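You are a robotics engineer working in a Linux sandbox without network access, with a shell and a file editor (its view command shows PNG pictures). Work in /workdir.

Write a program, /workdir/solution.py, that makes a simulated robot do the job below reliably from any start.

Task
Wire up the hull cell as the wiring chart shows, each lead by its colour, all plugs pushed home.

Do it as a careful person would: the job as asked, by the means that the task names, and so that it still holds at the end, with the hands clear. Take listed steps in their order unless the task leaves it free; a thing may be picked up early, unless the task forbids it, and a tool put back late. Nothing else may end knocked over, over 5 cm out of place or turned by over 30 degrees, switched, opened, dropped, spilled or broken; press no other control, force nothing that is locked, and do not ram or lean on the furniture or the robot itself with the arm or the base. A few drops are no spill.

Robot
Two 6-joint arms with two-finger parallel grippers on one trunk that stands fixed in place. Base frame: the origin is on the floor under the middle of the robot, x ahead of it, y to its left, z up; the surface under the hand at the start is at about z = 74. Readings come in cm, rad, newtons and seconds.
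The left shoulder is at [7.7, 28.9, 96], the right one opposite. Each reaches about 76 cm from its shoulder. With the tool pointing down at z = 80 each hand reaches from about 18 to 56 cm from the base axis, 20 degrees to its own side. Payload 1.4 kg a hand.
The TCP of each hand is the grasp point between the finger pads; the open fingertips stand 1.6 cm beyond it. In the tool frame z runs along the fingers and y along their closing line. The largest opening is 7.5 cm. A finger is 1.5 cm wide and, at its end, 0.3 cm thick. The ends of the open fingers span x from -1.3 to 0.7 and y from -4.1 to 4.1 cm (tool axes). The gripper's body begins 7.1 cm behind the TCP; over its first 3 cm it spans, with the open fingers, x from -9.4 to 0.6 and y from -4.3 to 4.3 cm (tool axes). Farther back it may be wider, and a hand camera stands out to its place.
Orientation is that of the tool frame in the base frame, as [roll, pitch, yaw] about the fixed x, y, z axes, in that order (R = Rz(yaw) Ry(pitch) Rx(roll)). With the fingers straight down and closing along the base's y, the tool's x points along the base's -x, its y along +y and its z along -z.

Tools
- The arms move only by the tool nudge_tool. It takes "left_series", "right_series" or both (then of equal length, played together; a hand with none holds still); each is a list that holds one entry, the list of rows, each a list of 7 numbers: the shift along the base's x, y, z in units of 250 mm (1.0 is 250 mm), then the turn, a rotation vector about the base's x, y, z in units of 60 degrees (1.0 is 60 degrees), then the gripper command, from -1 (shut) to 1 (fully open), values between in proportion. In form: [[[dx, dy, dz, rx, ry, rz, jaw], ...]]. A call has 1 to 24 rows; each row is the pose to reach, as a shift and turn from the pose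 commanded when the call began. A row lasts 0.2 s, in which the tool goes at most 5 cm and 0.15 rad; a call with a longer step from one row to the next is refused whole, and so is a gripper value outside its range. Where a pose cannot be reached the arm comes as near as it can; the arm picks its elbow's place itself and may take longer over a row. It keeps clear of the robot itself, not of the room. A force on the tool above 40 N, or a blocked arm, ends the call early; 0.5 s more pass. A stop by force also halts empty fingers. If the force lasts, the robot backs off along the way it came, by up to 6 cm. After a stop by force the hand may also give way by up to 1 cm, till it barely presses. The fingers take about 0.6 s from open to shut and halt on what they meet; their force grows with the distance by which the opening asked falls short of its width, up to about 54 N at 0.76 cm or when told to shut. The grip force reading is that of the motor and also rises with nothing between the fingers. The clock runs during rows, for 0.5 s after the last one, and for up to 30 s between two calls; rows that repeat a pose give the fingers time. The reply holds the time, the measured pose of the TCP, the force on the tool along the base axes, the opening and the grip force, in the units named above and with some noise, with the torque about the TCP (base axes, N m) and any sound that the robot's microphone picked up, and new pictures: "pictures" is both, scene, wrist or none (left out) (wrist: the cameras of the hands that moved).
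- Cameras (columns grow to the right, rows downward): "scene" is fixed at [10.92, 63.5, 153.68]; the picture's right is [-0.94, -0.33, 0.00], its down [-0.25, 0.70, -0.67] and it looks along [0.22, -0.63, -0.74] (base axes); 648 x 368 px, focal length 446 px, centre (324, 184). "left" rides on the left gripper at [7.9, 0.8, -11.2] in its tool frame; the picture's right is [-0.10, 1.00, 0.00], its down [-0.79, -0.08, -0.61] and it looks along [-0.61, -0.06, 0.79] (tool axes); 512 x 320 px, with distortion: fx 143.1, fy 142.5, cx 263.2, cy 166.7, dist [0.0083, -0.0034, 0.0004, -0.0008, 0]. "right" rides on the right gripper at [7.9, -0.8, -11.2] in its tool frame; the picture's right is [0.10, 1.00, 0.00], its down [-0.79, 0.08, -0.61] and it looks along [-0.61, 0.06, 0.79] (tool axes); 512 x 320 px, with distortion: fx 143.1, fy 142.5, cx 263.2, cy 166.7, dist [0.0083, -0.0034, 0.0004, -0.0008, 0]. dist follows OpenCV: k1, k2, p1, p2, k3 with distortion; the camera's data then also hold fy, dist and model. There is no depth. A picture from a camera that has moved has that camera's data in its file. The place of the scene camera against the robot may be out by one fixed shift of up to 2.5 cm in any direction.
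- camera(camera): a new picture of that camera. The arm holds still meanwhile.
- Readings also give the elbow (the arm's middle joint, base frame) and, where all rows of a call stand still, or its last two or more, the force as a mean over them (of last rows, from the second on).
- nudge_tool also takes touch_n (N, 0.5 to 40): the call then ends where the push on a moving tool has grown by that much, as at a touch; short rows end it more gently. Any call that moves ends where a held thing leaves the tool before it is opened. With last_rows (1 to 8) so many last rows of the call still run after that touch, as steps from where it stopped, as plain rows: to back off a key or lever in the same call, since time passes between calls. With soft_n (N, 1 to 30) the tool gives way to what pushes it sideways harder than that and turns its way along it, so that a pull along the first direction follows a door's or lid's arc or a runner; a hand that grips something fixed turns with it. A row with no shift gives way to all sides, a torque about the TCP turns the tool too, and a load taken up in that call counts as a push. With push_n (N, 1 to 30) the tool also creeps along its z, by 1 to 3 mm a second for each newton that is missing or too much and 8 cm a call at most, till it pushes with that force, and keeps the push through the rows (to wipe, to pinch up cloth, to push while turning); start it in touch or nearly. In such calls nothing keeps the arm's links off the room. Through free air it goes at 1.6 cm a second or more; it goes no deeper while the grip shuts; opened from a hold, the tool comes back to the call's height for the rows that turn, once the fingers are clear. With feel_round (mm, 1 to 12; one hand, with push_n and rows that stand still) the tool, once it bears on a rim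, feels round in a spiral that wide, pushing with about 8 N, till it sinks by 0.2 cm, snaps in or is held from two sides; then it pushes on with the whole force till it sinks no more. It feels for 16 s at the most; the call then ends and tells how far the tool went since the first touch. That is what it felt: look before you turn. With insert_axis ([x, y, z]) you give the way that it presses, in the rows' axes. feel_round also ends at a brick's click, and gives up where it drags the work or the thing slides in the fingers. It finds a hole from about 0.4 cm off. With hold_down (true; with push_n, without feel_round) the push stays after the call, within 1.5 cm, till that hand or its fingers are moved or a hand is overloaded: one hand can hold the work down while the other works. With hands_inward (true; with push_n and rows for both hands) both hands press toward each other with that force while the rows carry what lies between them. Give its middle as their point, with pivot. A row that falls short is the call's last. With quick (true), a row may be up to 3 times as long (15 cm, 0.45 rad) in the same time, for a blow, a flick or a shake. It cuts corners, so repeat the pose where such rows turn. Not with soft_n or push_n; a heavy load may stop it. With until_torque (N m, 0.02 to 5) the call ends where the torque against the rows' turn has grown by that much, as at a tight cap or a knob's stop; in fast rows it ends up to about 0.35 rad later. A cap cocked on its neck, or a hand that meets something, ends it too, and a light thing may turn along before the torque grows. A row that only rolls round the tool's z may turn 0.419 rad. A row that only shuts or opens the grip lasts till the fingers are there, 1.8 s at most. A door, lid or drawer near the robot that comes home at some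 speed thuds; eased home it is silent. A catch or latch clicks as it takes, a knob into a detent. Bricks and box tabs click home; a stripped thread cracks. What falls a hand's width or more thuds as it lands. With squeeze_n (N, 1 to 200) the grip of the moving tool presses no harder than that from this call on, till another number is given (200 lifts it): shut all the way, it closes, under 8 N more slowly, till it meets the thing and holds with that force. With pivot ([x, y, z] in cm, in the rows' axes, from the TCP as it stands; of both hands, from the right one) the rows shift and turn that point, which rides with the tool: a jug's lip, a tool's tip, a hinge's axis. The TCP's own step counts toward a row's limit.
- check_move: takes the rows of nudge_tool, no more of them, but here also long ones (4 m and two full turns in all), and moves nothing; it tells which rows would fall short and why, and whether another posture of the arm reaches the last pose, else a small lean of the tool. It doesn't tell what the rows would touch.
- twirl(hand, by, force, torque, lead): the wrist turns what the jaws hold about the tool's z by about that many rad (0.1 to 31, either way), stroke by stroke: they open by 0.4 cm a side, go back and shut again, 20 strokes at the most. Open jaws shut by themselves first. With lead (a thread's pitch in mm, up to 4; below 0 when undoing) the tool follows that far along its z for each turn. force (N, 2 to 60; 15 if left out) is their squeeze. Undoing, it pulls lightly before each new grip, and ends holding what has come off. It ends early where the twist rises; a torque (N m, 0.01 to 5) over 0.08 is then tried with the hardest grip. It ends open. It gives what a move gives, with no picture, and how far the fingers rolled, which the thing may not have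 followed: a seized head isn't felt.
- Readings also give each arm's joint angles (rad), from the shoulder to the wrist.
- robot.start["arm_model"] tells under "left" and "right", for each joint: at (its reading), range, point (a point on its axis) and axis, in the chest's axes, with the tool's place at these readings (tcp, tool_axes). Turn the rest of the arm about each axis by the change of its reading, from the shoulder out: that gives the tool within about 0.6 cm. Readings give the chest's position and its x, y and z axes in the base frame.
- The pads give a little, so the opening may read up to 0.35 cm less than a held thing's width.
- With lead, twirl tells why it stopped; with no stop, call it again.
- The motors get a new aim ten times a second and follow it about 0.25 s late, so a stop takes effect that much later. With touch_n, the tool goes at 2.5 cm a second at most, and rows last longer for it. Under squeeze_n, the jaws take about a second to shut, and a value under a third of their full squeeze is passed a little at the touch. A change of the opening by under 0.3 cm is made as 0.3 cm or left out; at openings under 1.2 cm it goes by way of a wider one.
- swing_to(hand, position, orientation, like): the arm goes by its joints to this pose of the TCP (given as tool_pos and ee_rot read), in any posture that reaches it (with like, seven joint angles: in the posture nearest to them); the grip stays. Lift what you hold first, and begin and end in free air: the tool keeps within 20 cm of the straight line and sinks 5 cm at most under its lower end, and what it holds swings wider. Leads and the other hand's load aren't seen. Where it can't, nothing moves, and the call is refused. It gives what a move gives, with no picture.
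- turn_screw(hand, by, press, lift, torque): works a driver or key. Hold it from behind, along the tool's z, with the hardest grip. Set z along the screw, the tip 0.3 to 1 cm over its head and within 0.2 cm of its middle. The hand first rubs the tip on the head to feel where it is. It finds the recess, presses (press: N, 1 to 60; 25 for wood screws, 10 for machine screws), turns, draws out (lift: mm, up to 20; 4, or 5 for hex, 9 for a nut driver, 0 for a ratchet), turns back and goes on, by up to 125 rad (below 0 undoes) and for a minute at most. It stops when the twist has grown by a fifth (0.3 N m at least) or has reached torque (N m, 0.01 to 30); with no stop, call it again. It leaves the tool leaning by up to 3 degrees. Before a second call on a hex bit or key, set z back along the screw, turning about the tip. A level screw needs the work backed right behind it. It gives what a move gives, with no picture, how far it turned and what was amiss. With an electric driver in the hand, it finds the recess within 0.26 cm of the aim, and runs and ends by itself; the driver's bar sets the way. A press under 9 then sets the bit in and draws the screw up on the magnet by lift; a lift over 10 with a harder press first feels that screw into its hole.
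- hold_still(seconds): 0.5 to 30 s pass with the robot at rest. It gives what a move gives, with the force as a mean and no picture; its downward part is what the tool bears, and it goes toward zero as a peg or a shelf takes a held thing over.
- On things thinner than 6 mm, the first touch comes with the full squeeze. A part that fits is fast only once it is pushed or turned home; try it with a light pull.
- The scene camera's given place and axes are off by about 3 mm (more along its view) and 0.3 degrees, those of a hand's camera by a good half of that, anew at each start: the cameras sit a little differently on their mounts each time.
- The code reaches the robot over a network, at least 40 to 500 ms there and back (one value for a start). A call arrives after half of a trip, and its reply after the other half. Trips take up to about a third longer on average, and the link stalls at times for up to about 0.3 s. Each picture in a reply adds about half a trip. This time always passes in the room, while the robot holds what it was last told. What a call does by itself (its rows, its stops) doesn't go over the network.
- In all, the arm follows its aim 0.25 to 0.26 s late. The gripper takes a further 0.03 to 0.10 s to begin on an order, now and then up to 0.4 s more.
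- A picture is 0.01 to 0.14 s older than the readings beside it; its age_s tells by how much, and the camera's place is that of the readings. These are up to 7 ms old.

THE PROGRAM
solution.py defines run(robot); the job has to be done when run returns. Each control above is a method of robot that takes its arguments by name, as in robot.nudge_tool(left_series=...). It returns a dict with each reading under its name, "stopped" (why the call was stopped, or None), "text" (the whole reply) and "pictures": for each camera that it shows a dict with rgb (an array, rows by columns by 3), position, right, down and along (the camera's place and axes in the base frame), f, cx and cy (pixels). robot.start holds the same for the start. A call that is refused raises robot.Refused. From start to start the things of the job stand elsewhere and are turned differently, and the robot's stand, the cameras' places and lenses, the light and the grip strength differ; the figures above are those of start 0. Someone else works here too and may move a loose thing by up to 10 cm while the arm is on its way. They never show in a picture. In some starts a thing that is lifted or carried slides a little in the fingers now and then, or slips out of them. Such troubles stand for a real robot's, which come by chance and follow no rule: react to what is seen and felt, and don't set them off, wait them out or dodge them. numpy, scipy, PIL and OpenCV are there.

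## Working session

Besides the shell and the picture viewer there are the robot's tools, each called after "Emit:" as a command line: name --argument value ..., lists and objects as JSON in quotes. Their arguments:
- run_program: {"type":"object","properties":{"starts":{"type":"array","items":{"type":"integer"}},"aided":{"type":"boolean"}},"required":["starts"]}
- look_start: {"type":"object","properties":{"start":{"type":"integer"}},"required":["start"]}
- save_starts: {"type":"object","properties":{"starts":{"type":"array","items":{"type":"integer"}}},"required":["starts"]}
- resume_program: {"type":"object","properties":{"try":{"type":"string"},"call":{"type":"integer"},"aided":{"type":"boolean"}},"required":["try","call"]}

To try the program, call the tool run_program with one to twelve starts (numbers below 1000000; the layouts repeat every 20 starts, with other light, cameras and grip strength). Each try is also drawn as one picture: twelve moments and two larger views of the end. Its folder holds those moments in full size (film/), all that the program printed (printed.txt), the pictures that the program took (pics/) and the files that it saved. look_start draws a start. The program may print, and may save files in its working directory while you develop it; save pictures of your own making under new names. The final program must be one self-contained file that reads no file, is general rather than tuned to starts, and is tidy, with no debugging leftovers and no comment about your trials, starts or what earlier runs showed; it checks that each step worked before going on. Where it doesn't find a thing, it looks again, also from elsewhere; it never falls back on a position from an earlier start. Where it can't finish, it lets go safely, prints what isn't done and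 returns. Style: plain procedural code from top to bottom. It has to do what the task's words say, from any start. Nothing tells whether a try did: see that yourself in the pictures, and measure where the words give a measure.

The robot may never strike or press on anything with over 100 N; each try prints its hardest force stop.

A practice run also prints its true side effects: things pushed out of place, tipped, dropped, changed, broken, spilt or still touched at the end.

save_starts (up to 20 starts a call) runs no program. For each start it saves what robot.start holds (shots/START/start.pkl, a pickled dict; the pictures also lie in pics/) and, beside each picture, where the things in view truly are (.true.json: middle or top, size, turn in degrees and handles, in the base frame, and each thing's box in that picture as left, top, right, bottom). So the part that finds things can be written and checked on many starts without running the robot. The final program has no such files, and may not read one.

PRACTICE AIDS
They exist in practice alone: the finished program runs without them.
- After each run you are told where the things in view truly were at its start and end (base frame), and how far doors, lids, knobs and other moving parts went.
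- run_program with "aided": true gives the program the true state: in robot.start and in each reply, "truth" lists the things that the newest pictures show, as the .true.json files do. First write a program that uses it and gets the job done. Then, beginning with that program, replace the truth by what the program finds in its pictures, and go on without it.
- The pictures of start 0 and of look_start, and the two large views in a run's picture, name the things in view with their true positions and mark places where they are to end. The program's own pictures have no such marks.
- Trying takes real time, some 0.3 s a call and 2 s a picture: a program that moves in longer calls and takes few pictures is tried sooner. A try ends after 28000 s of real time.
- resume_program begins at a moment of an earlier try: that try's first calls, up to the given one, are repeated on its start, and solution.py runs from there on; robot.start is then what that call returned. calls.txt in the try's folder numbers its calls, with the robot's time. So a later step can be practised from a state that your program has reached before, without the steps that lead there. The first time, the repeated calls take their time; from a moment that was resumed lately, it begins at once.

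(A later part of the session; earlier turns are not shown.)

```bash
cd /workdir && cat parts/i_pick.py parts/i_tug.py
```

```text
# ---------------------------------------------------------------- picking a plug up and putting it down

def touch_down(job, hand, tool):
    """Lower the fingertips gently from just above till they rest on the table."""
    arm = job["arms"][hand]
    joints = joints_for(job, hand, tool, arm["joints"], 0)
    if joints is None:
        raise Trouble("a pose is out of reach")
    with contextlib.suppress(Trouble):    # a stop means that they are there
        shake(job, hand, joints + arm["droop"], 17, 14)


def hover(job, step):
    hand = step["hand"]
    park(job, OTHER[hand])
    job["arms"][hand]["opening"] = step["grip"]["opening"]
    if distance_between(tool_pose(job, hand), step["hover"]) > 4:
        rise(job, hand)
    travel(job, hand, step["hover"])


def go_to_plug(job, step):
    """See the plug from close by. Returns the step as it is best done then, or None if the plug isn't there."""
    hand, plug = step["hand"], step["plug"]
    hover(job, step)
    forget(job, plug)
    found = [other for other in note_plugs(job, look(job, hand)) if other["colour"] == plug["colour"]]
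    if not any(is_same(other, plug) for other in found):
        job["decoys"].append(plug)
    near = min(found, key=lambda other: other["range"], default=None)
    if near is None or near["range"] > CLOSE:
        return None
    steps = steps_for(job, near, step["sockets"])
    best = min(steps, key=lambda step: step["cost"] + 1.5 * (step["hand"] != hand), default=None)
    if best is None or best["hand"] != hand:
        raise Trouble("this hand can't take the plug well")
    return best


def propped(plug, pitch, roll):
    """The pose of the plug, as it was seen from above, if it rests on the table with this pitch and roll."""
    spot, eye = plug["pose"][:3, 3], plug["view"]["camera"][:3, 3]
    frame = pose(spot, turn((0, 0, heading(plug["pose"]))) @ turn((0, pitch, 0)) @ turn((roll, 0, 0)))
    depth = TABLE - carry(frame, np.vstack(plug_shape()))[:, 2].min()
    return shifted(frame, depth * (eye - spot) / (eye[2] - spot[2]))


def fit_lying(view, plug):
    """The plug as a close view shows it, or None. It mostly lies flat, but a cord may prop it up or twist it."""
    def fit(frame, prior):
        shifts = itertools.product([0], np.arange(-0.9, 0.91, 0.3), np.arange(-0.6, 0.61, 0.3))
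        start = best_start(view, plug["colour"], frame, shifts, view["covers"])
        return fit_plug(view, plug["colour"], start, prior, view["covers"])

    flat = fit(plug["pose"], plug["doubt"] + doubt(0.1, 0.3, 0.25, 0.02, 0.02, 0.03))
    stances = [(-28, 0), (-14, 0), (0, 0), *itertools.product((6, 16), (0, 28, -28))]
    fits = [fit(propped(plug, *np.radians(stance)), doubt(0.3, 0.3, 0.25, 0.15, 0.1, 0.05)) for stance in stances]
    fits = [flat] + [other for other in fits if other and other["share"] > 0.6]
    note("lying", [other and (round(other["edges"] * other["share"]), round(nose_down(other["pose"]) / DEG)) for other in fits])
    return max(fits, key=lambda other: other["edges"] * other["share"] * (1.25 if other is flat else 1) if other else 0)


def see_lying(job, hand, plug):
    """The plug's pose as seen with the fingertips just above it."""
    view = dict(without_shadows(look(job, hand)), hiders=set(CHART) - {plug["colour"], "black"})
    close = fit_lying(view, plug)
    note("close", close and (close["share"], (inverse(plug["pose"]) @ close["pose"])[:3, 3], close["pose"][:3, 3]))
    if close is None or close["share"] < 0.3:
        forget(job, plug)
        raise Trouble("the plug isn't where it was")
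    return close["pose"]


def suited_grip(job, hand, lying, grip):
    """The grip, tilted and leant along with a plug that doesn't lie flat, as far as there is room."""
    dip, twist = nose_down(lying), roll_of(lying) * (-1 if grip["back"] else 1)
    tilts = [grip["tilt"] - dip] * bool(grip["firm"] and dip > 4 * DEG) + [grip["tilt"]]
    leans = [0.5 * twist] * bool(abs(twist) > 20 * DEG) + [grip["lean"]]
    for tilt, lean in itertools.product(tilts, leans):
        suited = dict(grip, tilt=tilt, lean=lean)
        tool = grasp_pose(lying, suited)[0]
        if suited == grip or can_stand(job, hand, [tool, lifted(tool, 3)], grip["opening"]):
            return suited
    return grip


def just_above(tool, grip):
    return lifted(tool, 2.0 + grip["opening"] / 2 * abs(np.sin(grip["lean"])))


def take_hold(job, hand, colour, grip, tail):
    """Note that the hand holds a lead: by its plug, or by the cord with that much of it beyond the fingers."""
    anchor, length = tether(job, colour)
    job["arms"][hand]["held"] = {"colour": colour, "grip": grip, "anchor": anchor, "tail": tail,
                                 "range": length - 4 - tail, "from": tool_pose(job, hand),
                                 "dips": False, "levelled": False}
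    job["leads"][colour]["looks"], job["views"] = 0, []


def pick(job, step):
    """Take the plug that the hand hovers over, and lift it."""
    hand, plug, grip = step["hand"], step["plug"], step["grip"]
    arm, tool = job["arms"][hand], grasp_pose(plug["pose"], grip)[0]
    arm["opening"] = grip["opening"]
    travel(job, hand, lifted(tool, 5))
    slide(job, hand, just_above(lifted(tool, 0.2), grip))
    lying = see_lying(job, hand, plug)
    grip = suited_grip(job, hand, lying, grip)
    say("lies", nose_down(lying) / DEG, roll_of(lying) / DEG, lying[2, 3], "SUITED" * (grip != step["grip"]), grip["tilt"] / DEG, grip["lean"] / DEG)
    tool, held = grasp_pose(lying, grip)
    settle(job, hand, just_above(tool, grip), 0.3)
    touch_down(job, hand, lifted(tool, 0.0 if grip["high"] else -0.25))
    error = difference(tool, tool_pose(job, hand))[:3]
    forget(job, plug)
    set_fingers(job, hand, 0, 10)    # gently first, since a hard pinch on two plugs flicks one away
    say("gently", arm["gap"], job["reply"][hand + "_grip_force"])
    widest = 1.46 if grip["firm"] else 1.75 if grip["lean"] else 1.5
    if 1.0 < arm["gap"] < (2.0 if abs(roll_of(lying)) > 20 * DEG else widest + 0.05):
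        set_fingers(job, hand, 0)
    say("gripped", error, arm["gap"], job["reply"][hand + "_grip_force"])
    if not 1.0 < arm["gap"] < widest:
        raise Trouble("the fingers didn't shut on the plug alone")
    take_hold(job, hand, plug["colour"], held @ pose(error @ (tool @ held)[:3, :3] * (1, 0, 0.7)), 0)
    rise(job, hand, 83 if grip["firm"] else 81)
    check_hold(job, hand)
    if step["socket"]:
        check_pitch(arm["held"])


def check_pitch(held):
    """Note whether the plug points downward in the fingers; it is then taken as it will be once it is levelled.

    Seen from behind, a plug that points far down looks like a level one that sits high.
    """
    change = inverse(usual_grip()) @ held["grip"]
    dip, bite = nose_down(change), pose((-BITE, 0, 0))
    if dip < -8 * DEG:    # the fingers would meet the panel
        raise Trouble("the plug points upward in the fingers")
    if dip > 8 * DEG:
        held["grip"] = held["grip"] @ bite @ pose(rotation=turn((0, -dip, 0))) @ inverse(bite)
    held["dips"] |= dip > 8 * DEG or (change[2, 3] > 0.35 and not held["levelled"])
    note("pitch", dip / DEG, change[:3, 3], held["dips"])


def check_hold(job, hand):
    arm = job["arms"][hand]
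    if arm["gap"] < 0.9 and not arm["held"]["tail"]:
        raise Trouble("the plug has slipped out")


def see_held(job, view):
    """Measure how the held plug sits in the fingers."""
    held = job["arms"][view["hand"]]["held"]
    frame, fits = view["tool"] @ held["grip"], []
    start = best_start(view, held["colour"], frame, [(0, 0, lift) for lift in np.arange(-0.9, 0.61, 0.15)], [])
    across = 0.01 if held["colour"] == "black" else 0.06    # black doesn't show against the fingers
    prior = doubt(0.1, across, 0.2, 0.02, 0.015, 0.01)
    for pitch in np.array([0, 8, -8, 16, -16]) * DEG:
        fit = fit_plug(view, held["colour"], start @ pose((0, 0, 0), turn((0, pitch, 0))), prior, [])
        if fit:
            fits.append((fit["share"] - 1.5 * abs(pitch), fit["pose"]))
    if not fits:
        raise Trouble("the held plug is not to be seen")
    change = inverse(frame) @ max(fits, key=lambda fit: fit[0])[1]
    say("held", np.array([fit[0] for fit in fits]), change[:3, 3], turn_vector(change[:3, :3]) / DEG)
    held["grip"] = held["grip"] @ change
    check_pitch(held)


def put_down(job, hand, tool):
    """Lay what is held on the table with the hand at this pose."""
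    arm = job["arms"][hand]
    travel(job, hand, lifted(tool, 5))
    check_hold(job, hand)
    slide(job, hand, lifted(tool, 1.8))
    touch_down(job, hand, lifted(tool, 0.1))
    set_fingers(job, hand, 3.2)
    expect_plug(job, arm["held"]["colour"], tool[:3, 3])
    arm["held"] = None
    slide(job, hand, lifted(tool, 9))
    note_plugs(job, look(job, hand))


# ---------------------------------------------------------------- drawing a plug out by its cord

def find_caught(job):
    """Note of each lead that runs under a device, whose feet hold it there, where its shorter end comes out."""
    for (plug, other), box in itertools.product(itertools.permutations(job["loose"], 2), device_boxes(job)):
        line = np.linspace(plug["pose"][:3, 3], other["pose"][:3, 3], 60)
        depth = box_distance(line + (0, 0, 4), box)
        if plug["colour"] == other["colour"] and depth.min() < -1.7 and 0 < depth.argmin() < 20:
            spot = line[np.argmax(depth < 0)]
            job["leads"][plug["colour"]].update(caught=spot, long_end=np.linalg.norm(line[-1] - spot))
            say("CAUGHT", plug["colour"], job["leads"][plug["colour"]]["caught"], depth.min())


def draw_through(job, hand):
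    """Draw the slack of a caught lead through to the held end. Pulling steeply upward leaves the device standing."""
    held, tool = job["arms"][hand]["held"], tool_pose(job, hand)
    lead, (spot, length) = job["leads"][held["colour"]], tether(job, held["colour"])
    if lead["caught"] is not None and anchor_of(job, held["colour"]) is not None and not lead["drawn"]:
        nearest = min(DEVICES, key=lambda device: np.linalg.norm(device_pose(job["state"], device)[:3, 3] - spot))
        loosen_device(job, nearest, 1, 5 * DEG)
        way = np.array([-0.54, 0.1 * np.sign(tool[1, 3] - spot[1]), 0.83])
        slide(job, hand, pose(spot + (length + 3) * way, tool[:3, :3]))    # the arm gives by about 3 cm
        say("DRAWN", tool_pose(job, hand)[:3, 3], length, job["reply"][hand + "_ft_force"])
        check_hold(job, hand)
        lead["drawn"] = True


def hanging_pose(job, hand, socket):
    """A pose of the hand from which the held lead hangs freely over a clear spot, a good way off the socket."""
    colour, shoulder = job["arms"][hand]["held"]["colour"], job["arms"][hand]["points"][0]

    def cost(frame):
        loops = sum(max(7 - loop_gap(job, other, frame), 0) for other in CHART if anchor_of(job, other) is not None)
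        plugs = sum(max(9 - distance_between(frame, plug["pose"]), 0) for plug in foreign_plugs(job, colour))
        slack = abs(LEAD_LENGTH[colour] - 4 - distance_between(frame, seated_pose(job, socket)))
        under = any(is_under(job, frame, other) for other in SOCKETS)
        return loops + plugs + slack / 3 + abs(frame[0, 3] - 30) / 2 + 10 * under

    ys = np.arange(job["edges"][1] + 9, min(job["span"][1], 30), 3)
    frames = sorted((flat_pose(x, y, TABLE, 0) for x in (27, 30, 33) for y in ys), key=cost)
    for frame, tilt in itertools.product(frames, (90, 70, 110)):
        yaw = np.arctan2(*(frame[:3, 3] - shoulder)[1::-1])
        tool = hand_pose(carry(frame @ flat_pose(0, 0, 0, yaw), (3, 0, LEAD_LENGTH[colour] + 7)), yaw, tilt * DEG)
        if can_stand(job, hand, [tool], 2 * HALF):
            return tool, frame[:3, 3]
    raise Trouble("there is no room to lift the lead")


def hoist(job, hand, socket):
    """Lift the held plug till the lead's other plug leaves the table; on the way to the socket it is let down again."""
    with contextlib.suppress(Trouble):    # the other plug can still be drawn out by its cord
        tool, spot = hanging_pose(job, hand, socket)
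        say("HOIST", spot, tool[:3, 3])
        travel(job, hand, tool)
        take_in(job, job["robot"].hold_still(seconds=2))
        colour = job["arms"][hand]["held"]["colour"]
        expect_plug(job, colour, spot)
        job["loose"] = foreign_plugs(job, colour)
    check_hold(job, hand)


def toward(stretch, spot):
    """The stretch of cord, turned to point along the cord toward spot."""
    backward = carry(inverse(stretch["pose"]), spot)[0] < 0
    return dict(stretch, pose=stretch["pose"] @ flat_pose(0, 0, 0, np.pi * backward))


def other_end(job, colour, plug):
    """Where the lead's other end is, or else the middle of the table."""
    others = [other["pose"][:3, 3] for other in loose_plugs(job, colour) if other is not plug]
    return next(spot for spot in (anchor_of(job, colour), *others, np.array([35, 0, TABLE])) if spot is not None)


def cord_end(stretches, start):
    """Where a plug that is not to be seen probably lies: beyond where its cord from start was last seen."""
    last = max(stretches, key=lambda stretch: np.linalg.norm(stretch["pose"][:3, 3] - start))
    return carry(toward(last, start)["pose"], (-10, 0, 0))


def cord_step(job, stretches, end):
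    """The best way to take hold of the cord not far from its end; or None."""
    grips = [grip for grip in shifting_grips() if not (grip["skew"] or grip["high"]) and abs(grip["lean"]) < 20 * DEG]
    spots, steps = [plug["pose"][:3, 3] for plug in job["loose"]] + [end], []
    for stretch in sorted(stretches, key=lambda stretch: np.linalg.norm(stretch["pose"][:3, 3] - end)):
        tail, *gaps = (np.linalg.norm(stretch["pose"][:3, 3] - spot) for spot in [end] + spots)
        fresh = all(distance_between(stretch["pose"], step["plug"]["pose"]) > 1.4 for step in steps)
        if tail < 32 and min(gaps) > 5.5 and fresh:
            choices = [choose_grip(job, hand, toward(stretch, end), grips, 1.5) for hand in HANDS]
            steps += [dict(step, cost=step["cost"] + tail / 3) for step in choices if step]
    return min(steps, key=lambda step: step["cost"], default=None)


def trailing(start, goal, end):
    """The pose in which the plug at end comes to lie when its cord is drawn from start to goal."""
    tail = np.linalg.norm(end - start)
    for spot in np.linspace(start, goal, 12):
        end = spot + (end - spot) * min(tail / np.linalg.norm(end - spot), 1)
    return flat_pose(*end[:2], TABLE + HALF, np.arctan2(*(end - goal)[1::-1]))


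def cord_place(job, step, end):
    """The tool's pose to which the cord is to be drawn, and where that leaves its plug."""
    start, colour, places = step["plug"]["pose"][:3, 3], step["plug"]["colour"], []
    (anchor, length), tail, (near, right) = tether(job, colour), np.linalg.norm(end - start), job["edges"]
    xs, ys = np.arange(max(near + 5, 24), 49, 3), np.arange(right + 6, min(job["span"][1], 33), 3)
    for x, y in itertools.product(xs, ys):
        move = np.array([x - start[0], y - start[1], 0])
        frame, lying = shifted(step["plug"]["pose"], move), trailing(start, start + move, end)
        slack = anchor is None or np.linalg.norm(start + move - anchor) < max(
            length - 6 - 1.3 * tail, np.linalg.norm(start - anchor))
        if slack and move @ (end - start) < 0 and np.linalg.norm(move) < 28 and np.linalg.norm(lying[:3, 3] - end) > 4:
            cost = abs(lying[0, 3] - 32) + max(right + 10 - lying[1, 3], lying[1, 3] - 33, 0) + np.linalg.norm(move) / 5
            cost += 3 * sum(is_under(job, place, socket) for place in (frame, lying) for socket in SOCKETS)
            places.append((cost + 3 * shove_risk(job, step["plug"], start + move, 1), frame, lying))
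    grips = [dict(step["grip"], lean=share * step["grip"]["lean"], tilt=share * step["grip"]["tilt"])
             for share in (0, 0.5, 1)]
    for (_, frame, lying), grip in itertools.product(sorted(places, key=lambda place: place[0]), grips):
        tool = grasp_pose(frame, grip)[0]
        if can_stand(job, step["hand"], [tool, lifted(tool, 7)], step["grip"]["opening"], 1.5):
            return tool, lying
    raise Trouble("there is no room to draw the cord")


def draw_cord(job, step, end):
    """Grip the cord, draw it to a clear place and lay it down."""
    hand, grip, colour, frame = step["hand"], step["grip"], step["plug"]["colour"], step["plug"]["pose"]
    hover(job, step)
    frames = [stretch["pose"] for stretch in cords_in(job, without_shadows(look(job, hand)), colour)]
    near = min(frames, key=lambda other: distance_between(other, frame), default=None)
    if near is None or distance_between(near, frame) > 3:
        raise Trouble("the cord isn't where it was")
    frame[:3, 3] -= near[:3, 1] * carry(inverse(near), frame[:3, 3])[1]
    (tool, held), (goal, lying) = grasp_pose(frame, grip), cord_place(job, step, end)
    travel(job, hand, lifted(tool, 5))
    settle(job, hand, lifted(tool, 2.8), 0.3)
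    touch_down(job, hand, lifted(tool, -0.25))
    set_fingers(job, hand, 0)
    say("cord gripped", job["arms"][hand]["gap"], goal[:2, 3], lying[:2, 3])
    if job["arms"][hand]["gap"] < 0.08:
        raise Trouble("the fingers missed the cord")
    take_hold(job, hand, colour, held, 1.3 * np.linalg.norm(end - frame[:3, 3]))
    job["loose"] = [plug for plug in job["loose"]
                    if plug["colour"] != colour or np.linalg.norm(plug["pose"][:3, 3] - end) > 8]
    rise(job, hand, 80)
    put_down(job, hand, goal)
    expect_plug(job, colour, lying[:3, 3])


def tug(job, colour, plug):
    """Draw a plug into the open that can't be gripped where it lies or, given as None, can't be seen."""
    job["leads"][colour]["tugs"] += 1
    start = other_end(job, colour, plug)
    end = plug["pose"][:3, 3] if plug else GROUND[job["leads"][colour]["chance"].argmax()]
    for share in (0.25, 0.6):
        look_over(job, ground_near(end + share * (start - end)))
        if not plug and not is_missing(job, colour):
            return
        stretches = [stretch for view in job["views"][-8:] for stretch in cords_in(job, view, colour)]
        end = cord_end(stretches, start) if stretches and not plug else end
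        step = cord_step(job, stretches, end)
        say("TUG", colour, end, len(stretches), step and (step["hand"], step["plug"]["pose"][:2, 3], step["cost"]))
        if step:
            try:
                draw_cord(job, step, end)
            except Trouble as trouble:
                say("TROUBLE", trouble)
                job["misses"].append(step)
                free_hand(job, step)
            return
```

```bash
cd /workdir && cat parts/j_insert.py parts/k_run.py
```

```text
# ---------------------------------------------------------------- pushing a plug home

# Pitch and yaw about the pin, in degrees, that are tried when a plug wedges in its socket.
TWISTS = [(0, 0), (2.5, 0), (-2.5, 0), (0, 2.2), (0, -2.2), (5, 0), (-5, 0),
          (2.5, 2.2), (2.5, -2.2), (-2.5, -2.2), (-2.5, 2.2), (0, 4.4), (0, -4.4)]


def plugging_pose(job, hand, socket, place, twist=(0, 0)):
    """The tool's pose when the held plug lies along the socket's axis, at place from its seat."""
    tip = pose((BODY + PIN, 0, 0))
    plug = seated_pose(job, socket) @ tip @ pose(place, turn(np.r_[0, twist] * DEG)) @ inverse(tip)
    return plug @ inverse(job["arms"][hand]["held"]["grip"])


def pin_place(job, hand, socket):
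    """How far the held plug's pin is from where it is when seated, in the device's axes."""
    plug = inverse(seated_pose(job, socket)) @ tool_pose(job, hand) @ job["arms"][hand]["held"]["grip"]
    return carry(plug, (BODY + PIN, 0, 0)) - (BODY + PIN, 0, 0)


def press(job, hand, socket, place, force, rows=12, twist=(0, 0)):
    """Aim the joints so that with the pin at place they give just that force, and the plug stays straight."""
    arm = job["arms"][hand]
    joints = joints_for(job, hand, plugging_pose(job, hand, socket, place, twist), arm["joints"], 0)
    if joints is not None:
        tool, slope = jacobian(arm, joints)
        force = seated_pose(job, socket)[:3, :3] @ force
        lever = carry(tool @ arm["held"]["grip"], (BODY, 0, 0)) - tool[:3, 3]
        torque = slope.T @ np.r_[force, np.cross(lever, force)] / 100
        with contextlib.suppress(Trouble):    # a stop only ends this push
            shake(job, hand, joints + arm["droop"] + torque / STIFFNESS, rows, 2)
    check_hold(job, hand)
    return pin_place(job, hand, socket)


def standing_back(job, hand, socket, side, height):
    """The tool's pose with the pin some way before the socket, as far as the robot's deck leaves room."""
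    for back in (6.4, 5.5, 4.7, 4.0, 3.4, 2.9):
        tool = plugging_pose(job, hand, socket, (-back, side, height))
        joints = joints_for(job, hand, tool, margin=-0.1)
        room = clearance(tool, hand_points(2 * HALF), [SLAB])
        if room > 1.2 and (joints is None or deck_gap(job, hand, joints) > 1.2):
            break
    return tool


def stand_before(job, hand, socket, side, height):
    if distance_between(tool_pose(job, hand), standing_back(job, hand, socket, side, height)) > 2:
        travel(job, hand, standing_back(job, hand, socket, side, max(height, 3)))
    slide(job, hand, standing_back(job, hand, socket, side, height))
    check_hold(job, hand)


def level_plug(job, hand, socket):
    """Hold the plug loosely and draw its pin over the table, which brings it level if it points downward."""
    for back in (7, 8.5, 5.5, 10):
        tools = [plugging_pose(job, hand, socket, (ahead - back - PIN, 0, height - SOCKET_HEIGHT), (30, 0))
                 for ahead, height in ((1.5, 5), (1.5, 1.8), (0, 0.15))]
        if can_stand(job, hand, tools, 2 * HALF):
            travel(job, hand, tools[0])
            settle(job, hand, tools[1], 0.3)
            set_fingers(job, hand, 0, 10)
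            touch_down(job, hand, tools[2])
            say("LEVEL", back, difference(tools[2], tool_pose(job, hand))[:3])
            set_fingers(job, hand, 0)
            slide(job, hand, tools[0])
            check_hold(job, hand)
            break
    job["arms"][hand]["held"].update(dips=False, levelled=True)


def sight_socket(job, hand, socket):
    """See the device's sockets and the held plug in one picture."""
    device, sighted = SOCKETS[socket][0], False
    stand_before(job, hand, socket, 0, -0.5)
    for side, height in ((0, -0.5), (7, 7), (-7, 7), (4, 12), (-4, 12), (0, -1.7)):
        with contextlib.suppress(Trouble):    # another place will do
            stand_before(job, hand, socket, side, height)
        check_hold(job, hand)
        view = look(job, hand)
        track_device(job, view, device)
        see_held(job, view)
        sighted |= sockets_seen(view, device) > 1
        say("sighted", side, height, sockets_seen(view, device), np.sqrt(np.diag(job["covariance"])[device_part(device)]) / (1, 1, DEG))
        if sighted and is_known(job, device):
            break
    if not sighted:
        raise Trouble("the socket is not to be seen")


def line_up(job, hand, socket):
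    """Bring the plug level before the socket, with the pin just clear of the panel."""
    held = job["arms"][hand]["held"]
    if np.linalg.norm(pin_place(job, hand, socket)) < 3:
        slide(job, hand, standing_back(job, hand, socket, 0, 0))
    sight_socket(job, hand, socket)
    for _ in range(3):
        if held["dips"]:
            level_plug(job, hand, socket)
        stand_before(job, hand, socket, 0, -0.5)
        settle(job, hand, plugging_pose(job, hand, socket, (-PIN - 1.2, 0, -2.0)), 0.5)
        see_held(job, look(job, hand))
        say("lined up", socket in job["view"]["sighting"][3], len(job["view"]["sighting"][3]))
        if not held["dips"]:
            return settle(job, hand, plugging_pose(job, hand, socket, (-PIN - 1.0, 0, 0)), 0.25)
        slide(job, hand, standing_back(job, hand, socket, 0, 0))
    raise Trouble("the plug points downward in the fingers")


def likeliest_spot(tried, spread):
    """Where the hole most likely is, given where the pin has stood on the panel."""
    spots = np.array(list(itertools.product(np.arange(-0.7, 0.71, 0.05), repeat=2)))
    chance = np.exp(-0.5 * ((spots / spread) ** 2).sum(1))
    for spot in tried:
        chance *= 1 - 0.9 * np.exp(-0.5 * ((spots - spot) ** 2).sum(1) / 0.15 ** 2)
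    return spots[chance.argmax()]


def has_snapped(job):
    return any("snap" in sound for sound in job["sounds"])


def find_hole(job, hand, socket):
    """Rub the pin lightly over the panel till a firmer push makes it sink in.

    Returns how deep the panel's face lies, and whether the pin is in.
    """
    tried, depths, target, lead, face = [], [], np.zeros(2), np.zeros(2), np.inf
    place = press(job, hand, socket, (0.3 - PIN, 0, 0), (1, 0, 0))
    for _ in range(12):
        lead = np.clip(lead + 0.6 * (target - place[1:]), -0.6, 0.6)
        place = press(job, hand, socket, (place[0] + 0.2, *(target + lead)), (1, 0, 0))
        pushed = press(job, hand, socket, place + (0.2, 0, 0), (12, 0, -3), 8)
        face = min(face, place[0])
        note("rub", target, lead, place, pushed)
        sunk = pushed[0] > min(face + 0.5, np.median(depths or [np.inf]) + 0.3)
        still = len(tried) > 1 and np.abs(place[1:] - tried[-2]).max() < 0.1
        stuck = still and min(pushed[0], *depths[-2:]) > face + 0.3
        if sunk or stuck or has_snapped(job):
            say("entered", len(tried), place, pushed)
            return face, True
        tried.append(place[1:])
        depths.append(pushed[0])
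        target = likeliest_spot(tried, 0.2)
        if max(depths) > face + 0.5:    # the face lies nearer than it seemed, so the pin was in the hole there
            target = tried.pop(np.argmax(depths))
            depths.remove(max(depths))
    return face, False


def push_home(job, hand, socket, face):
    """Push till the plug snaps in. Where it wedges, ease off, turn it a little about the pin and push again.

    Bearing down as well keeps a light device from sliding.
    """
    rounds = [((0, 0), (17, 21, 24))] + [(twist, (24,)) for twist in TWISTS[1:]]
    rounds += [(twist, (28,)) for twist in TWISTS[:5]]
    place = pin_place(job, hand, socket)
    for twist, forces in rounds:
        if len(forces) == 1:
            place = press(job, hand, socket, place, (4, 0, 0), 7, twist)
        depth = place[0]
        for force in forces:
            if has_snapped(job):
                return
            depth = press(job, hand, socket, (depth + 0.2, *place[1:]), (force, 0, -10), 6, twist)[0]
            say("push", twist, force, depth - face, "SNAP" * has_snapped(job))
            if not 0.55 < depth - face < 2.4 or has_snapped(job):
                return
        place = np.r_[depth - 0.2, place[1:]]


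def draw_out(job, hand, socket, face):
    """Work the pin out of the socket without dragging the device along. Whether it is out."""
    place = pin_place(job, hand, socket)
    for force, twist in itertools.product(((-6, 0, 1.5), (-10, 0, -3)), TWISTS):
        if place[0] < face - 0.3:
            return True
        place = press(job, hand, socket, place - (0.3, 0, 0), force, 7, twist)
        say("pull", twist, force, place[0] - face)
    return False


def plug_in(job, hand, socket):
    """Carry the held plug to the socket, push it home and let go of it."""
    for _ in range(2):
        line_up(job, hand, socket)
        job["sounds"] = []
        face, entered = find_hole(job, hand, socket)
        if entered:
            push_home(job, hand, socket, face)
        say("snap" if has_snapped(job) else "NO snap", entered)
        place = press(job, hand, socket, pin_place(job, hand, socket) - (0.3, 0, 0), (0, 0, 0), 6)
        slid = max(place[0] - face - PIN - 0.2, 0)
        say("slid", place[0] - face)
        loosen_device(job, SOCKETS[socket][0], 0.1 + slid, (0.7 + 5 * slid + 2 * (not has_snapped(job))) * DEG)
        if has_snapped(job) or not draw_out(job, hand, socket, face):
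            job["plugged"].add(socket)
            job["wedged"] |= set() if has_snapped(job) else {socket}
            job["arms"][hand]["held"] = None
            set_fingers(job, hand, 3.0)
            slide(job, hand, shifted(tool_pose(job, hand), seated_pose(job, socket)[:3, :3] @ (-3, 0, 5)))
            return
        job["arms"][hand]["held"]["dips"] = True    # it may do so unseen
    raise Trouble("the plug won't go in")


# ---------------------------------------------------------------- the job

def free_hand(job, step):
    """After a step that failed: lay down what the hand still holds, open it and lift it clear."""
    hand, arm = step["hand"], job["arms"][step["hand"]]
    for attempt in range(4):
        try:
            tool = tool_pose(job, hand)
            if arm["held"] and attempt < 3 and clearance(tool, hand_points(2 * HALF), device_boxes(job)) < 4:
                slide(job, hand, shifted(tool, (-5, 0, 1)))
            if arm["held"] and arm["gap"] > 0.9 and attempt < 2:
                rise(job, hand, 82)
                put_down(job, hand, arm["held"]["from"] if attempt else place_for(job, step))
            if arm["held"]:
                expect_plug(job, arm["held"]["colour"], tool[:3, 3])
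                arm["held"] = None
            if arm["opening"] < 3:
                set_fingers(job, hand, max(arm["gap"] + 1.5, 3.2))
            rise(job, hand)
            return
        except Trouble as trouble:
            print("While freeing the", hand, "hand:", trouble)


def take_step(job, step):
    hand, colour, socket = step["hand"], step["plug"]["colour"], None
    try:
        closer = go_to_plug(job, step)
        if closer is None:
            return
        step = dict(closer, hoist=step.get("hoist"))
        tell(job, step)
        place = None if step["socket"] else place_for(job, step)
        pick(job, step)
        mark(job, "picked")
        draw_through(job, hand)
        socket = step["socket"]
        if socket:
            if step["hoist"]:
                hoist(job, hand, socket)
            plug_in(job, hand, socket)
            for plug in loose_plugs(job, colour):    # the cord has moved it
                forget(job, plug)
        else:
            job["leads"][colour]["shifts"] += 1
            put_down(job, hand, place)
    except Trouble as trouble:
        say("TROUBLE", trouble)
        job["misses"].append(dict(step, socket=socket))
        free_hand(job, step)


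def check_plugs(job):
    """Look at the plugs in their sockets, and strike out those that are seen not to be there."""
    unseen, empty = set(job["plugged"]), []
    body = np.array(list(itertools.product((-1.3, -0.7, -0.1), (-0.3, 0.3), [0])))
    for (ahead, side), device in itertools.product(((-7, 0), (-9, 7), (-9, -7)), DEVICES):
        if unseen & set(sockets_of(device)):
            frame = device_pose(job["state"], device) @ pose((ahead, side, 14))
            view = look_from(job, hand_for(job, frame[1, 3]), hand_pose(frame[:3, 3], heading(frame), 5 * DEG))
            if view:
                view = without_shadows(dict(view, covers=hand_covers(view)))
                for socket in sorted(unseen):
                    points = carry(seated_pose(job, socket), body)
                    tone = sample(view["tone"][SOCKETS[socket][1]], pixels_of(view, points)).mean()
                    note("check", socket, tone, in_sight(job, view, points, 32).all())
                    if tone > 0.6 and in_sight(job, view, points, 40).all():
                        unseen.remove(socket)
                    empty += [socket] * bool(tone < 0.4 and in_sight(job, view, points, 28).all())
    job["plugged"] -= {socket for socket in unseen if empty.count(socket) > 1}
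    say("checked", unseen, empty)


def take_stock(job):
    """Find all plugs. The leads that lie nearest to the devices are to come first,
    so that cords are drawn over one another as little as may be."""
    find_edges(job)
    for _ in range(18):
        missing = [colour for colour in CHART if is_missing(job, colour)]
        if missing:
            search(job, missing)
    job["order"].sort(key=lambda colour: -np.mean([plug["pose"][0, 3] for plug in loose_plugs(job, colour)] or [50]))
    ys = [plug["pose"][1, 3] for plug in job["loose"]] + [socket_pose(job["state"], socket)[1, 3] for socket in SOCKETS]
    xs = [plug["pose"][0, 3] for plug in job["loose"]]
    job["edges"] = [min(job["edges"][0], *xs, 30), min(job["edges"][1], *ys)]
    job["span"] = min(ys), max(ys)    # where the table is known to be free
    find_caught(job)
    for lead in job["leads"].values():
        lead["looks"] = 0
    say("stock", job["order"], len(job["stations"]), [(p["colour"], p["pose"][:2, 3].round().tolist()) for p in job["loose"]])


def wire_up(job):
    """Plug in lead after lead, searching for a plug wherever one is missing."""
    for _ in range(200):
        mark(job, "step")
        if not leads_in_order(job):
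            check_plugs(job)
            if not leads_in_order(job):
                return
        colours = leads_in_order(job)
        missing = [colour for colour in colours if is_missing(job, colour) and job["leads"][colour]["looks"] < 20]
        urgent = colours[0] in missing and job["leads"][colours[0]]["looks"] < 8
        step = None if urgent else plan(job)
        lost = [colour for colour in missing if job["leads"][colour]["looks"] > 5 + 2 * job["leads"][colour]["tugs"]
                and not loose_plugs(job, colour)]
        if lost:
            tug(job, lost[0], None)
        elif step and step["hand"] is None:
            tug(job, step["plug"]["colour"], step["plug"])
        elif step:
            tell(job, step)
            take_step(job, step)
        elif missing:
            say("search", missing, urgent)
            search(job, missing[:1] if urgent else missing)
        else:
            return



def run(robot):
    job = new_job(robot)
    try:
        survey(job)
        take_stock(job)
        wire_up(job)
    except Trouble as trouble:
        print("Had to stop:", trouble)
    for hand in HANDS:
        try:
            park(job, hand)
        except Trouble as trouble:
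            print("The", hand, "hand is not parked:", trouble)
    for socket, (device, colour, _) in SOCKETS.items():
        if socket not in job["plugged"]:
            print("Not done: there is no", colour, "plug in", socket, "of the", device)
        elif socket in job["wedged"]:
            print("Not done: the", colour, "plug in", socket, "of the", device, "is not pushed home")
    if len(job["plugged"] - job["wedged"]) == len(SOCKETS):
        print("All leads are wired as the chart shows, and each plug has snapped home.")
```

```bash
cd /workdir && cat parts/g_survey.py dev/lev.py dev/full.py mk.sh dev/k.sh dev/n.sh; cat dev/h1.py dev/h8.py dev/h11.py dev/h12.py; ls; ls runs 2>/dev/null | tail -30
```

```text
# ---------------------------------------------------------------- getting to know the bench

def rise(job, hand, height=84.0):
    """Lift the hand, slanting away from what stands close by."""
    tool, boxes = tool_pose(job, hand), obstacles(job, hand)
    points, up = hand_points(job["arms"][hand]["opening"]), height - tool[2, 3]
    if up > 1.5:
        goals = [shifted(tool, (slant * up, 0, up)) for slant in (0, 0.4, -0.4, 0.8, -0.8)]
        slide(job, hand, max(goals, key=lambda goal: min(
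            [1.5] + [clearance(between(tool, goal, share), points, boxes) for share in (0.3, 0.6, 1)])))
    find_aim(job, hand)


def park(job, hand):
    if SIDE[hand] * tool_pose(job, hand)[1, 3] < 40 or tool_pose(job, hand)[2, 3] < 97:
        rise(job, hand)
        travel(job, hand, hand_pose((27, 44 * SIDE[hand], 101), -20 * DEG * SIDE[hand]))


def look_from(job, hand, goal, search=()):
    """The view from goal, or None if the hand can't get there."""
    try:
        park(job, OTHER[hand])
        rise(job, hand)
        job["arms"][hand]["opening"] = 7.5
        travel(job, hand, goal)
    except Trouble as trouble:
        note("look_from", trouble)
        return None
    return look(job, hand, search)


def survey(job):
    """Find the devices, and by the sight of their sockets from many postures how the arms truly stand."""
    prior, covariance, sightings = job["state"].copy(), job["covariance"], []
    for hand in HANDS:
        offsets = []
        for x, y, z, yaw, tilt in ((30, 12, 94, 0, 45), (32, -10, 94, -10, 40), (32, 0, 96, -30, 25),
                                   (34, 16, 94, 25, 35), (35, 14, 85, -25, 45), (35, -6, 85, 0, 45),
                                   (32, -14, 88, -55, 40)):
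            view = look_from(job, hand, hand_pose((x, y * SIDE[hand], z), yaw * SIDE[hand] * DEG, tilt * DEG), DEVICES)
            if view:
                sightings.append(view["sighting"])
                offsets.append(finger_offset(view))
        offset = np.median([offset for offset in offsets if offset is not None] or [0])
        job["arms"][hand]["mount"] = shifted(job["arms"][hand]["mount"], (0, -offset, 0))
        note("mount", offset, offsets)
    if len(job["found"]) < len(DEVICES):
        raise Trouble("a device is not to be seen")
    absorb(job, sightings, np.r_[prior[:18], job["state"][18:]], covariance)


def edges_in(job, view):
    """The x and the y at which the light table top gives way to the darker floor, toward the robot and on the right."""
    xs, ys = np.arange(40, 12, -0.5), np.arange(5, -55, -0.5)
    spots = np.stack(np.meshgrid(xs, ys, TABLE, indexing="ij"), -1)[:, :, 0]
    bright = sample(cv2.morphologyEx(view["bright"], cv2.MORPH_CLOSE, np.ones((13, 13))), pixels_of(view, spots))
    bright, edges = np.ma.array(bright, mask=~in_sight(job, view, spots, 70)), []
    for lines, places in ((bright[:, ys > -20].T, xs), (bright[xs > 25], ys)):
        fall = np.r_[np.ma.median(lines[:, 4:] / (lines[:, :-4] + 0.01), axis=0).filled(1), 0]
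        first = np.argmax(fall < 0.72)
        edges.append(places[first + 2 + np.argmin(fall[first:first + 5])])
    return edges


def find_edges(job):
    for y in (-12, -18, -6):
        view = look_from(job, "right", hand_pose((31, y, 90), -80 * DEG))
        if view:
            job["edges"] = edges_in(job, view)
            say("edges", job["edges"])
            note_plugs(job, view)
            return


def is_missing(job, colour):
    return len(free_sockets(job, colour)) > len(loose_plugs(job, colour))


def hand_for(job, y):
    """The hand to look with at y: the one that is at work, if it reaches so far."""
    hand = min(HANDS, key=lambda hand: tool_pose(job, hand)[2, 3])
    return hand if SIDE[hand] * y > -12 else OTHER[hand]


def look_over(job, chance):
    """Look from where most is to be seen of the ground, each spot of which counts by its chance."""
    view, options = dict(job["view"], gap=7.5), []
    chance = chance * np.where(is_on_table(job, GROUND), 1, 0.01)
    for station in itertools.product(range(28, 47, 6), range(-32, 49, 8), (0, 45, -45, 85, -85)):
        tool = hand_pose((*station[:2], 85), station[2] * DEG)
        view.update(tool=tool, camera=tool @ job["arms"][view["hand"]]["mount"])
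        gain = chance[in_sight(job, dict(view, covers=hand_covers(view)), GROUND, 30)].sum()
        gain /= 1 + job["stations"][-12:].count(station)
        options += [(gain / (50 + distance_between(tool, tool_pose(job, hand))), station, hand, tool) for hand in HANDS]
    options = (option for option in sorted(options, key=lambda option: -option[0])
               if can_stand(job, option[2], [option[3]], 7.5, 3))
    for _, station, hand, tool in itertools.islice(options, 4):
        job["stations"].append(station)
        view = look_from(job, hand, tool)
        if view:
            note_plugs(job, view)
            return


def search(job, colours):
    """Take one more look for plugs of these colours."""
    leads = [job["leads"][colour] for colour in colours]
    look_over(job, sum(lead["chance"] / lead["chance"].sum() for lead in leads))
    for lead in leads:
        lead["looks"] += 1



_suited = suited_grip
def suited_grip(job, hand, lying, grip): return dict(_suited(job, hand, lying, grip), tilt=grip["tilt"])
_see = see_held
def see_held(job, view):
    held = job["arms"][view["hand"]]["held"]; fr = view["tool"] @ held["grip"]
    T = [t for t in job["robot"].__class__ and LOG["views"][-1]["truth"] or [] if t["name"] == held["colour"] + " plug" and np.linalg.norm(t["centre"] - fr[:3, 3]) < 3]
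    _see(job, view)
    loud("held", held["colour"], "true", [round(90 - t["tilt"] + np.arccos(-view["tool"][2, 2]) / DEG - 46) for t in T], "est", round(nose_down(inverse(usual_grip()) @ held["grip"]) / DEG), (inverse(usual_grip()) @ held["grip"])[:3, 3], held["dips"], held["levelled"])
_plug_in = plug_in
def plug_in(job, hand, socket):
    if socket == "CATHODE": job["arms"][hand]["held"]["dips"] = True
    _plug_in(job, hand, socket)
    if {"MINUS", "CATHODE"} <= job["plugged"]: raise TimeUp()
LOG["limit"] = 620
final_run = run
def run(robot):
    try: final_run(Spy(robot))
    except TimeUp: loud("time is up")
    except Exception: loud(traceback.format_exc()[-600:])
    finally: dump(); brief(LOG["job"])

final_run = run
def run(robot):
    try: final_run(Spy(robot))
    except TimeUp: loud("time is up")
    except Exception: loud(traceback.format_exc()[-600:])
    finally: dump(); brief(LOG["job"])
#!/bin/bash
cd /workdir; cat parts/[a-y]_*.py dev/dbg.py dev/$1.py > solution.py; python -m py_compile solution.py
#!/bin/bash
# k.sh RUN [from to] : key events
awk -v a=${2:-0} -v b=${3:-9999} '{n=substr($1,2)+0; if(n>=a&&n<=b)print}' /workdir/runs/$1/notes.txt | grep -E '\] \* (STEP|TUG|HOIST|CAUGHT|DRAWN|cord gripped|edges|moved|TROUBLE|search|snap|NO snap|checked|stock)|thud|pop|look_from' | sed -E 's/ +/ /g; s/skew.tilt.lean //; s/ clutter 0.00//; s/\* //; s/ t [0-9.]+//' | cut -c1-120
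#!/bin/bash
# n.sh RUN from to
awk -v a=$2 -v b=$3 '{n=substr($1,2)+0; if(n>=a&&n<=b)print}' /workdir/runs/$1/notes.txt | grep -v -E "absorb|\] plug |\] search|\] mark|${4:-\] lag}" | sed -E 's/ +/ /g; s/ t [0-9.]+//; s/stopped in row/STOP/' | cut -c1-${5:-125}
from views import *
# collect held-plug views with truth
out=[]
for d in sorted(glob.glob('/workdir/runs/04[23]_*')+glob.glob('/workdir/runs/03[25]_*')):
    run=d.split('/')[-1]
    try: V=pickle.load(open(d+'/views.pkl','rb'))
    except Exception: continue
    last=None
    for v in V:
        held=v['job']['arms'][v['hand']]['held']
        if not held or held.get('tail') or not v['truth'] or not 1.0<v['gap']<1.5: last=None; continue
        fr=v['tool']@held['grip']
        T=[t for t in v['truth'] if t['name']==held['colour']+' plug' and np.linalg.norm(t['centre']-fr[:3,3])<3]
        if not T: continue
        t=T[0]; first=last is None; last=1
        out.append(dict({k:v[k] for k in ('hand','lens','tool','camera','gap','n')},run=run,held=held,t=t,first=first,mount=v['job']['arms'][v['hand']]['mount']))
pickle.dump(out,open('/workdir/tmp/held.pkl','wb'));print(len(out),sum(o['first'] for o in out))
for o in out:
    fr=o['tool']@o['held']['grip']; est=-np.arcsin(fr[2,0])/DEG; tr=90-o['t']['tilt']
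    tilt=np.arccos(-o['tool'][2,2])/DEG
    rel=tr+tilt-46
    if o['first'] and (abs(rel)>3.5 or abs(est-tr)>3.5): print(o['run'],o['n'],o['held']['colour'],'true down %.0f'%rel,'prior %.0f'%(est+tilt-46),(inverse(fr)@np.r_[o['t']['centre'],1])[:3])
from lib import *
R=pickle.load(open('/workdir/tmp/h7.pkl','rb'))
for first in (True,False):
  S=[r for r in R if r[0]==first];P=[.5,2,5,25,50,75,95,98,99.5]
  print(len(S),'prior',np.percentile([r[1] for r in S],P),np.mean([abs(r[1])>3.5 for r in S]))
  for name,f in [('s-%g'%w,lambda F,w=w:F[:,0]-w*F[:,2]) for w in (1,1.5,2,3,99)]+[('e-%g'%w,lambda F,w=w:F[:,1]/60-w*F[:,2]) for w in (.5,1,2)]:
    e=np.array([r[2][np.argmax(f(r[2])),3] for r in S]);print(name,np.percentile(e,P),'%.3f'%np.mean(abs(e)>3.5))
from views import *
ims=[]
for a in sys.argv[1:]:
    run,ns=a.split(':');ns=list(map(int,ns.split(',')))
    for v in views(run):
        if v['n'] in ns:
            held=v['job']['arms'][v['hand']]['held'];fr=v['tool']@(held['grip'] if held else usual_grip()@pose((0,0,-1.5)))
            c=pixels_of(v,fr[:3,3]).astype(int)
            ims.append(label(draw(v,outlines(v,fr,plug_shape()) if held else [],box=(c[0]-32,c[1]-30,c[0]+32,c[1]+30),s=5,gamma=.5),'%s %d'%(run[-3:],v['n'])))
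sheet(ims,5)
from lib import *
run=sys.argv[1];L=load(run);last=None
for n,(a,kw,r) in enumerate(L):
    if a!='camera' or not int(sys.argv[2])<=n<=int(sys.argv[3]): continue
    s=[(t['centre'],90-t['tilt']) for t in r.get('truth') or [] if t['name']=='black plug' and t['centre'][1]>20]+[(t['centre'][:2],t['yaw']) for t in r.get('truth') or [] if t['name']=='rectifier']
    if s!=last: print(n,s)
    last=s
__pycache__
dev
final.py
mk.sh
parts
parts_035
parts_042
parts_043
parts_044
pics
runs
shots
sol_044.py
solution.py
start0
tmp
043_start24
043_start26
043_start27
043_start28
043_start32
043_start34
043_start40
043_start41
043_start42
043_start43
043_start45
043_start57
044_start100
044_start101
044_start102
044_start103
044_start104
044_start105
044_start106
044_start107
044_start108
044_start109
044_start110
044_start111
045_start103
046_start103
046_start203
046_start223
046_start243
046_start263
```

```bash
cd /workdir && cat dev/dbg.py dev/lib.py dev/views.py dev/ed.py dev/m8.py dev/t22.py
```

```text
# ---------------------------------------------------------------- debugging
import pickle, time, traceback, sys, copy
np.set_printoptions(precision=2, suppress=True, linewidth=220)
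LOG = {"f": None, "n": 0, "replies": [], "job": None, "marks": [], "views": [], "limit": 1700}
def fmt(a): return [("%.2f" % x if isinstance(x, (float, np.floating)) else x) for x in a]
def note(*a):
    if LOG["f"] is None: LOG["f"] = open("notes.txt", "w")
    print("[%d]" % LOG["n"], *fmt(a), file=LOG["f"], flush=True)
def say(*a): note("*", *a)
def loud(*a): say(*a); print("[%d]" % LOG["n"], *fmt(a))
def tell(job, step):
    g = step["grip"]; p = step["plug"]
    say("STEP", p["colour"], p["pose"][:2, 3], round(heading(p["pose"]) / DEG), step["hand"], step["socket"] or "shift", "skew/tilt/lean", [round(g[k] / DEG) for k in ("skew", "tilt", "lean")], "back" * g["back"], "high" * (g["high"] > 0), "clutter", clutter(job, p, g), "HOIST" * bool(step.get("hoist")), "cost", step["cost"], "share", p["share"], "r", round(p["range"]))
def slim(job):
    j = copy.deepcopy({k: v for k, v in job.items() if k not in ("robot", "reply", "loose", "decoys", "misses", "view", "views")})
    for k in ("loose", "decoys"): j[k] = [dict(p, view=p["view"]["n"]) for p in job[k]]
    j["misses"] = [dict(m, plug=dict(m["plug"], view=None)) for m in job["misses"]]
    return j
def mark(job, name):
    LOG["job"] = job
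    LOG["marks"].append((LOG["n"], name, slim(job))); note("mark", name, "cpu", round(time.process_time()))
    if name == "step" and job["reply"]["time"] > LOG["limit"] and len(job["plugged"]) < 8: raise TimeUp()
class TimeUp(Exception): pass
def seen(job, view):
    LOG["job"] = job
    view["n"] = LOG["n"]
    LOG["views"].append(dict({k: v for k, v in view.items() if k not in ("tone", "level", "bright", "green")}, job=slim(job), truth=LOG["replies"][-1][2].get("truth")))
class Spy:
    def __init__(self, robot): self.r = robot; self.start = robot.start; self.Refused = robot.Refused; LOG["replies"].append(("start", {}, dict(robot.start)))
    def __getattr__(self, name):
        def call(**kw):
            r = getattr(self.r, name)(**kw); LOG["n"] += 1
            LOG["replies"].append((name, kw, dict(r)))
            if name == "nudge_tool":
                h = "left" if "left_series" in kw else "right"
                note("   ", h[0], len(kw[h + "_series"][0]), "t", r["time"], r[h + "_tool_pos"], "F", r[h + "_ft_force"], "gap", r[h + "_finger_gap"], r[h + "_grip_force"], r["stopped"] or "", r.get("heard") or "")
            return r
        return call
def dump():
    pickle.dump([(a, b, {k: v for k, v in r.items() if k != "pictures" or a == "start"}) for a, b, r in LOG["replies"]], open("log.pkl", "wb"))
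    pickle.dump(LOG["marks"], open("marks.pkl", "wb")); pickle.dump(LOG["views"], open("views.pkl", "wb"))
def revive(job, v):
    w = new_view(job, v["hand"], v["lens"]); w.update({k: v[k] for k in v if k not in ("job",)}); return w
def restore(robot, run, call):
    import glob
    d = glob.glob(f"/workdir/runs/{run}")[0]
    job = [m[2] for m in pickle.load(open(d + "/marks.pkl", "rb")) if m[0] == call][-1]
    LOG["views"] = [v for v in pickle.load(open(d + "/views.pkl", "rb")) if v["n"] <= call]; V = {v["n"]: v for v in LOG["views"]}
    for p in job["loose"]: p["view"] = without_shadows(revive(job, V[p["view"]]))
    for p in job["decoys"]: p["view"] = {"n": 0}
    job["view"] = revive(job, LOG["views"][-1]); job["robot"] = Spy(robot); LOG["n"] = call; job.setdefault("sounds", []); job.setdefault("wedged", set()); job["views"] = []; job.setdefault("edges", [13, -55]); [l.setdefault(k, d) for l in job["leads"].values() for k, d in (("tugs", 0), ("caught", None), ("drawn", False), ("long_end", 39))]; [a.setdefault("stopped", False) for a in job["arms"].values()]; [a["held"].setdefault("tail", 0) for a in job["arms"].values() if a["held"]]
    if "left_tool_pos" in robot.start: take_in(job, robot.start)
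    return job
def brief(job):
    L = open("notes.txt").read().split("\n")
    loud("plugged", len(job["plugged"]), "steps", sum("gripped" in l for l in L), "cpu", round(time.process_time()), [l.split("TROUBLE ")[1][:28] for l in L if "TROUBLE" in l][:8])
import glob,pickle,sys,types,numpy as np,cv2
np.set_printoptions(precision=2,suppress=True,linewidth=200)
src=''.join(open(f).read() for f in sorted(glob.glob('/workdir/parts/[a-y]_*.py')))
def note(*a):pass
def say(*a):pass
exec(compile(src,'parts','exec'),globals())
def load(run): return pickle.load(open(glob.glob(f'/workdir/runs/{run}/log.pkl')[0],'rb'))
def job_of(start): return new_job(types.SimpleNamespace(start=start))
def shot(i): return pickle.load(open(f'/workdir/shots/{i}/start.pkl','rb'))
def draw(view,polys,pts=(),box=None,s=5,size=50,gamma=.8):
    P=np.vstack(polys) if len(polys) else None
    if box is None:c=P.mean(0).astype(int);box=(c[0]-size,c[1]-size*3//4,c[0]+size,c[1]+size*3//4)
    x0,y0,x1,y1=box
    a=cv2.copyMakeBorder(view['lens']['rgb'][...,::-1].copy(),200,200,200,200,0)[y0+200:y1+200,x0+200:x1+200]
    a=cv2.resize((255*(a/255.)**gamma).astype(np.uint8),None,fx=s,fy=s,interpolation=cv2.INTER_CUBIC)
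    for p in polys:cv2.polylines(a,[np.round(((p-[x0,y0]+.5)*s-.5)*8).astype(np.int32)],True,(0,255,0),1,cv2.LINE_AA,3)
    for p in pts:cv2.circle(a,tuple(np.round((p-[x0,y0]+.5)*s-.5).astype(int).tolist()),1,(255,0,255),-1)
    return np.ascontiguousarray(a[::-1,::-1])
def label(a,t):cv2.putText(a,t,(3,13),0,.45,(255,0,255),1);return a
def sheet(ims,cols,f='/workdir/tmp/a.png'):
    ims=list(ims)
    while len(ims)%cols:ims.append(ims[0]*0)
    cv2.imwrite(f,np.vstack([np.hstack(ims[i:i+cols]) for i in range(0,len(ims),cols)]))
from kin import things
FACE={'rectifier':8,'hull cell':6,'ammeter':5.5}
def true_device(t):
    a=np.radians(t['yaw']+90);return np.array([t['centre'][0]-FACE[t['name']]*np.cos(a),t['centre'][1]-FACE[t['name']]*np.sin(a),wrapped(a)])
def true_plugs(T):
    out=[]
    for t in T:
        if 'plug' in t['name']:
            c=t['name'].split()[0];ld=[l for l in T if l['name']==c+' lead']
            if not ld:continue
            e=min(np.array(ld[0]['corners']),key=lambda e:np.linalg.norm(e-t['centre']));d=np.array(t['centre'])-e;d/=np.linalg.norm(d)
            out.append((c,np.array(t['centre'])-.1*d,d))
    return out
from lib import *
import time
def views(run):
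    out=[]
    for v in pickle.load(open(glob.glob(f'/workdir/runs/{run}/views.pkl')[0],'rb')):
        job=v['job'];w=new_view(job,v['hand'],v['lens']);w.update({k:v[k] for k in v});w['run']=run;yield w
def loose_truth(v):
    return [(c,p,d) for c,p,d in true_plugs(v['truth'] or []) if p[2]<77]
def sub(f,a,b):
    import glob
    f=glob.glob('/workdir/parts/'+f+'*')[0];s=open(f).read();assert s.count(a)==1,(f,a,s.count(a));open(f,'w').write(s.replace(a,b))
from m6 import *
import time
from views import views
run=sys.argv[1]
V={v['n']:v for v in views(run)}
M=pickle.load(open(f'/workdir/runs/{run}/marks.pkl','rb'))
for n in map(int,sys.argv[2:]):
    job=fix([m for m in M if m[0]<=n and m[1]=='step'][-1][2])
    if run.endswith('start3'): job['leads']['black']['caught']=np.array([49,39.4,74.7])
    for p in job['loose']: p['view']=without_shadows(V[p['view']])
    t=time.time();st=plan(job)
    print(n,st['plug']['colour'],st['plug']['pose'][:2,3],round(heading(st['plug']['pose'])/DEG),st['hand'],st['socket'],round(st['cost'],1),st.get('hoist'),end=' ')
    if st['hand'] and not st['socket']:
        f=place_for(job,st)@grasp_pose(st['plug']['pose'],st['grip'])[1];print('->',f[:2,3],round(heading(f)/DEG),round(heading(sprung_back(job,st['plug'],f))/DEG),end='')
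    print(' t',round(time.time()-t,1))
from lib import *
# t22.py RUN n1 n2 ... : whole views
V={v['n']:v for v in pickle.load(open(glob.glob(f'/workdir/runs/{sys.argv[1]}*/views.pkl')[0],'rb'))}
ims=[]
for n in map(int,sys.argv[2:]):
    v=V[min(V,key=lambda k:abs(k-n))]
    ims.append(label(np.ascontiguousarray(cv2.resize((255*(v['lens']['rgb'][::-1,::-1,::-1]/255.)**.75).astype(np.uint8),None,fx=1.4,fy=1.4,interpolation=cv2.INTER_CUBIC)),str(v['n'])))
sheet(ims,2)
print(list(V))
```

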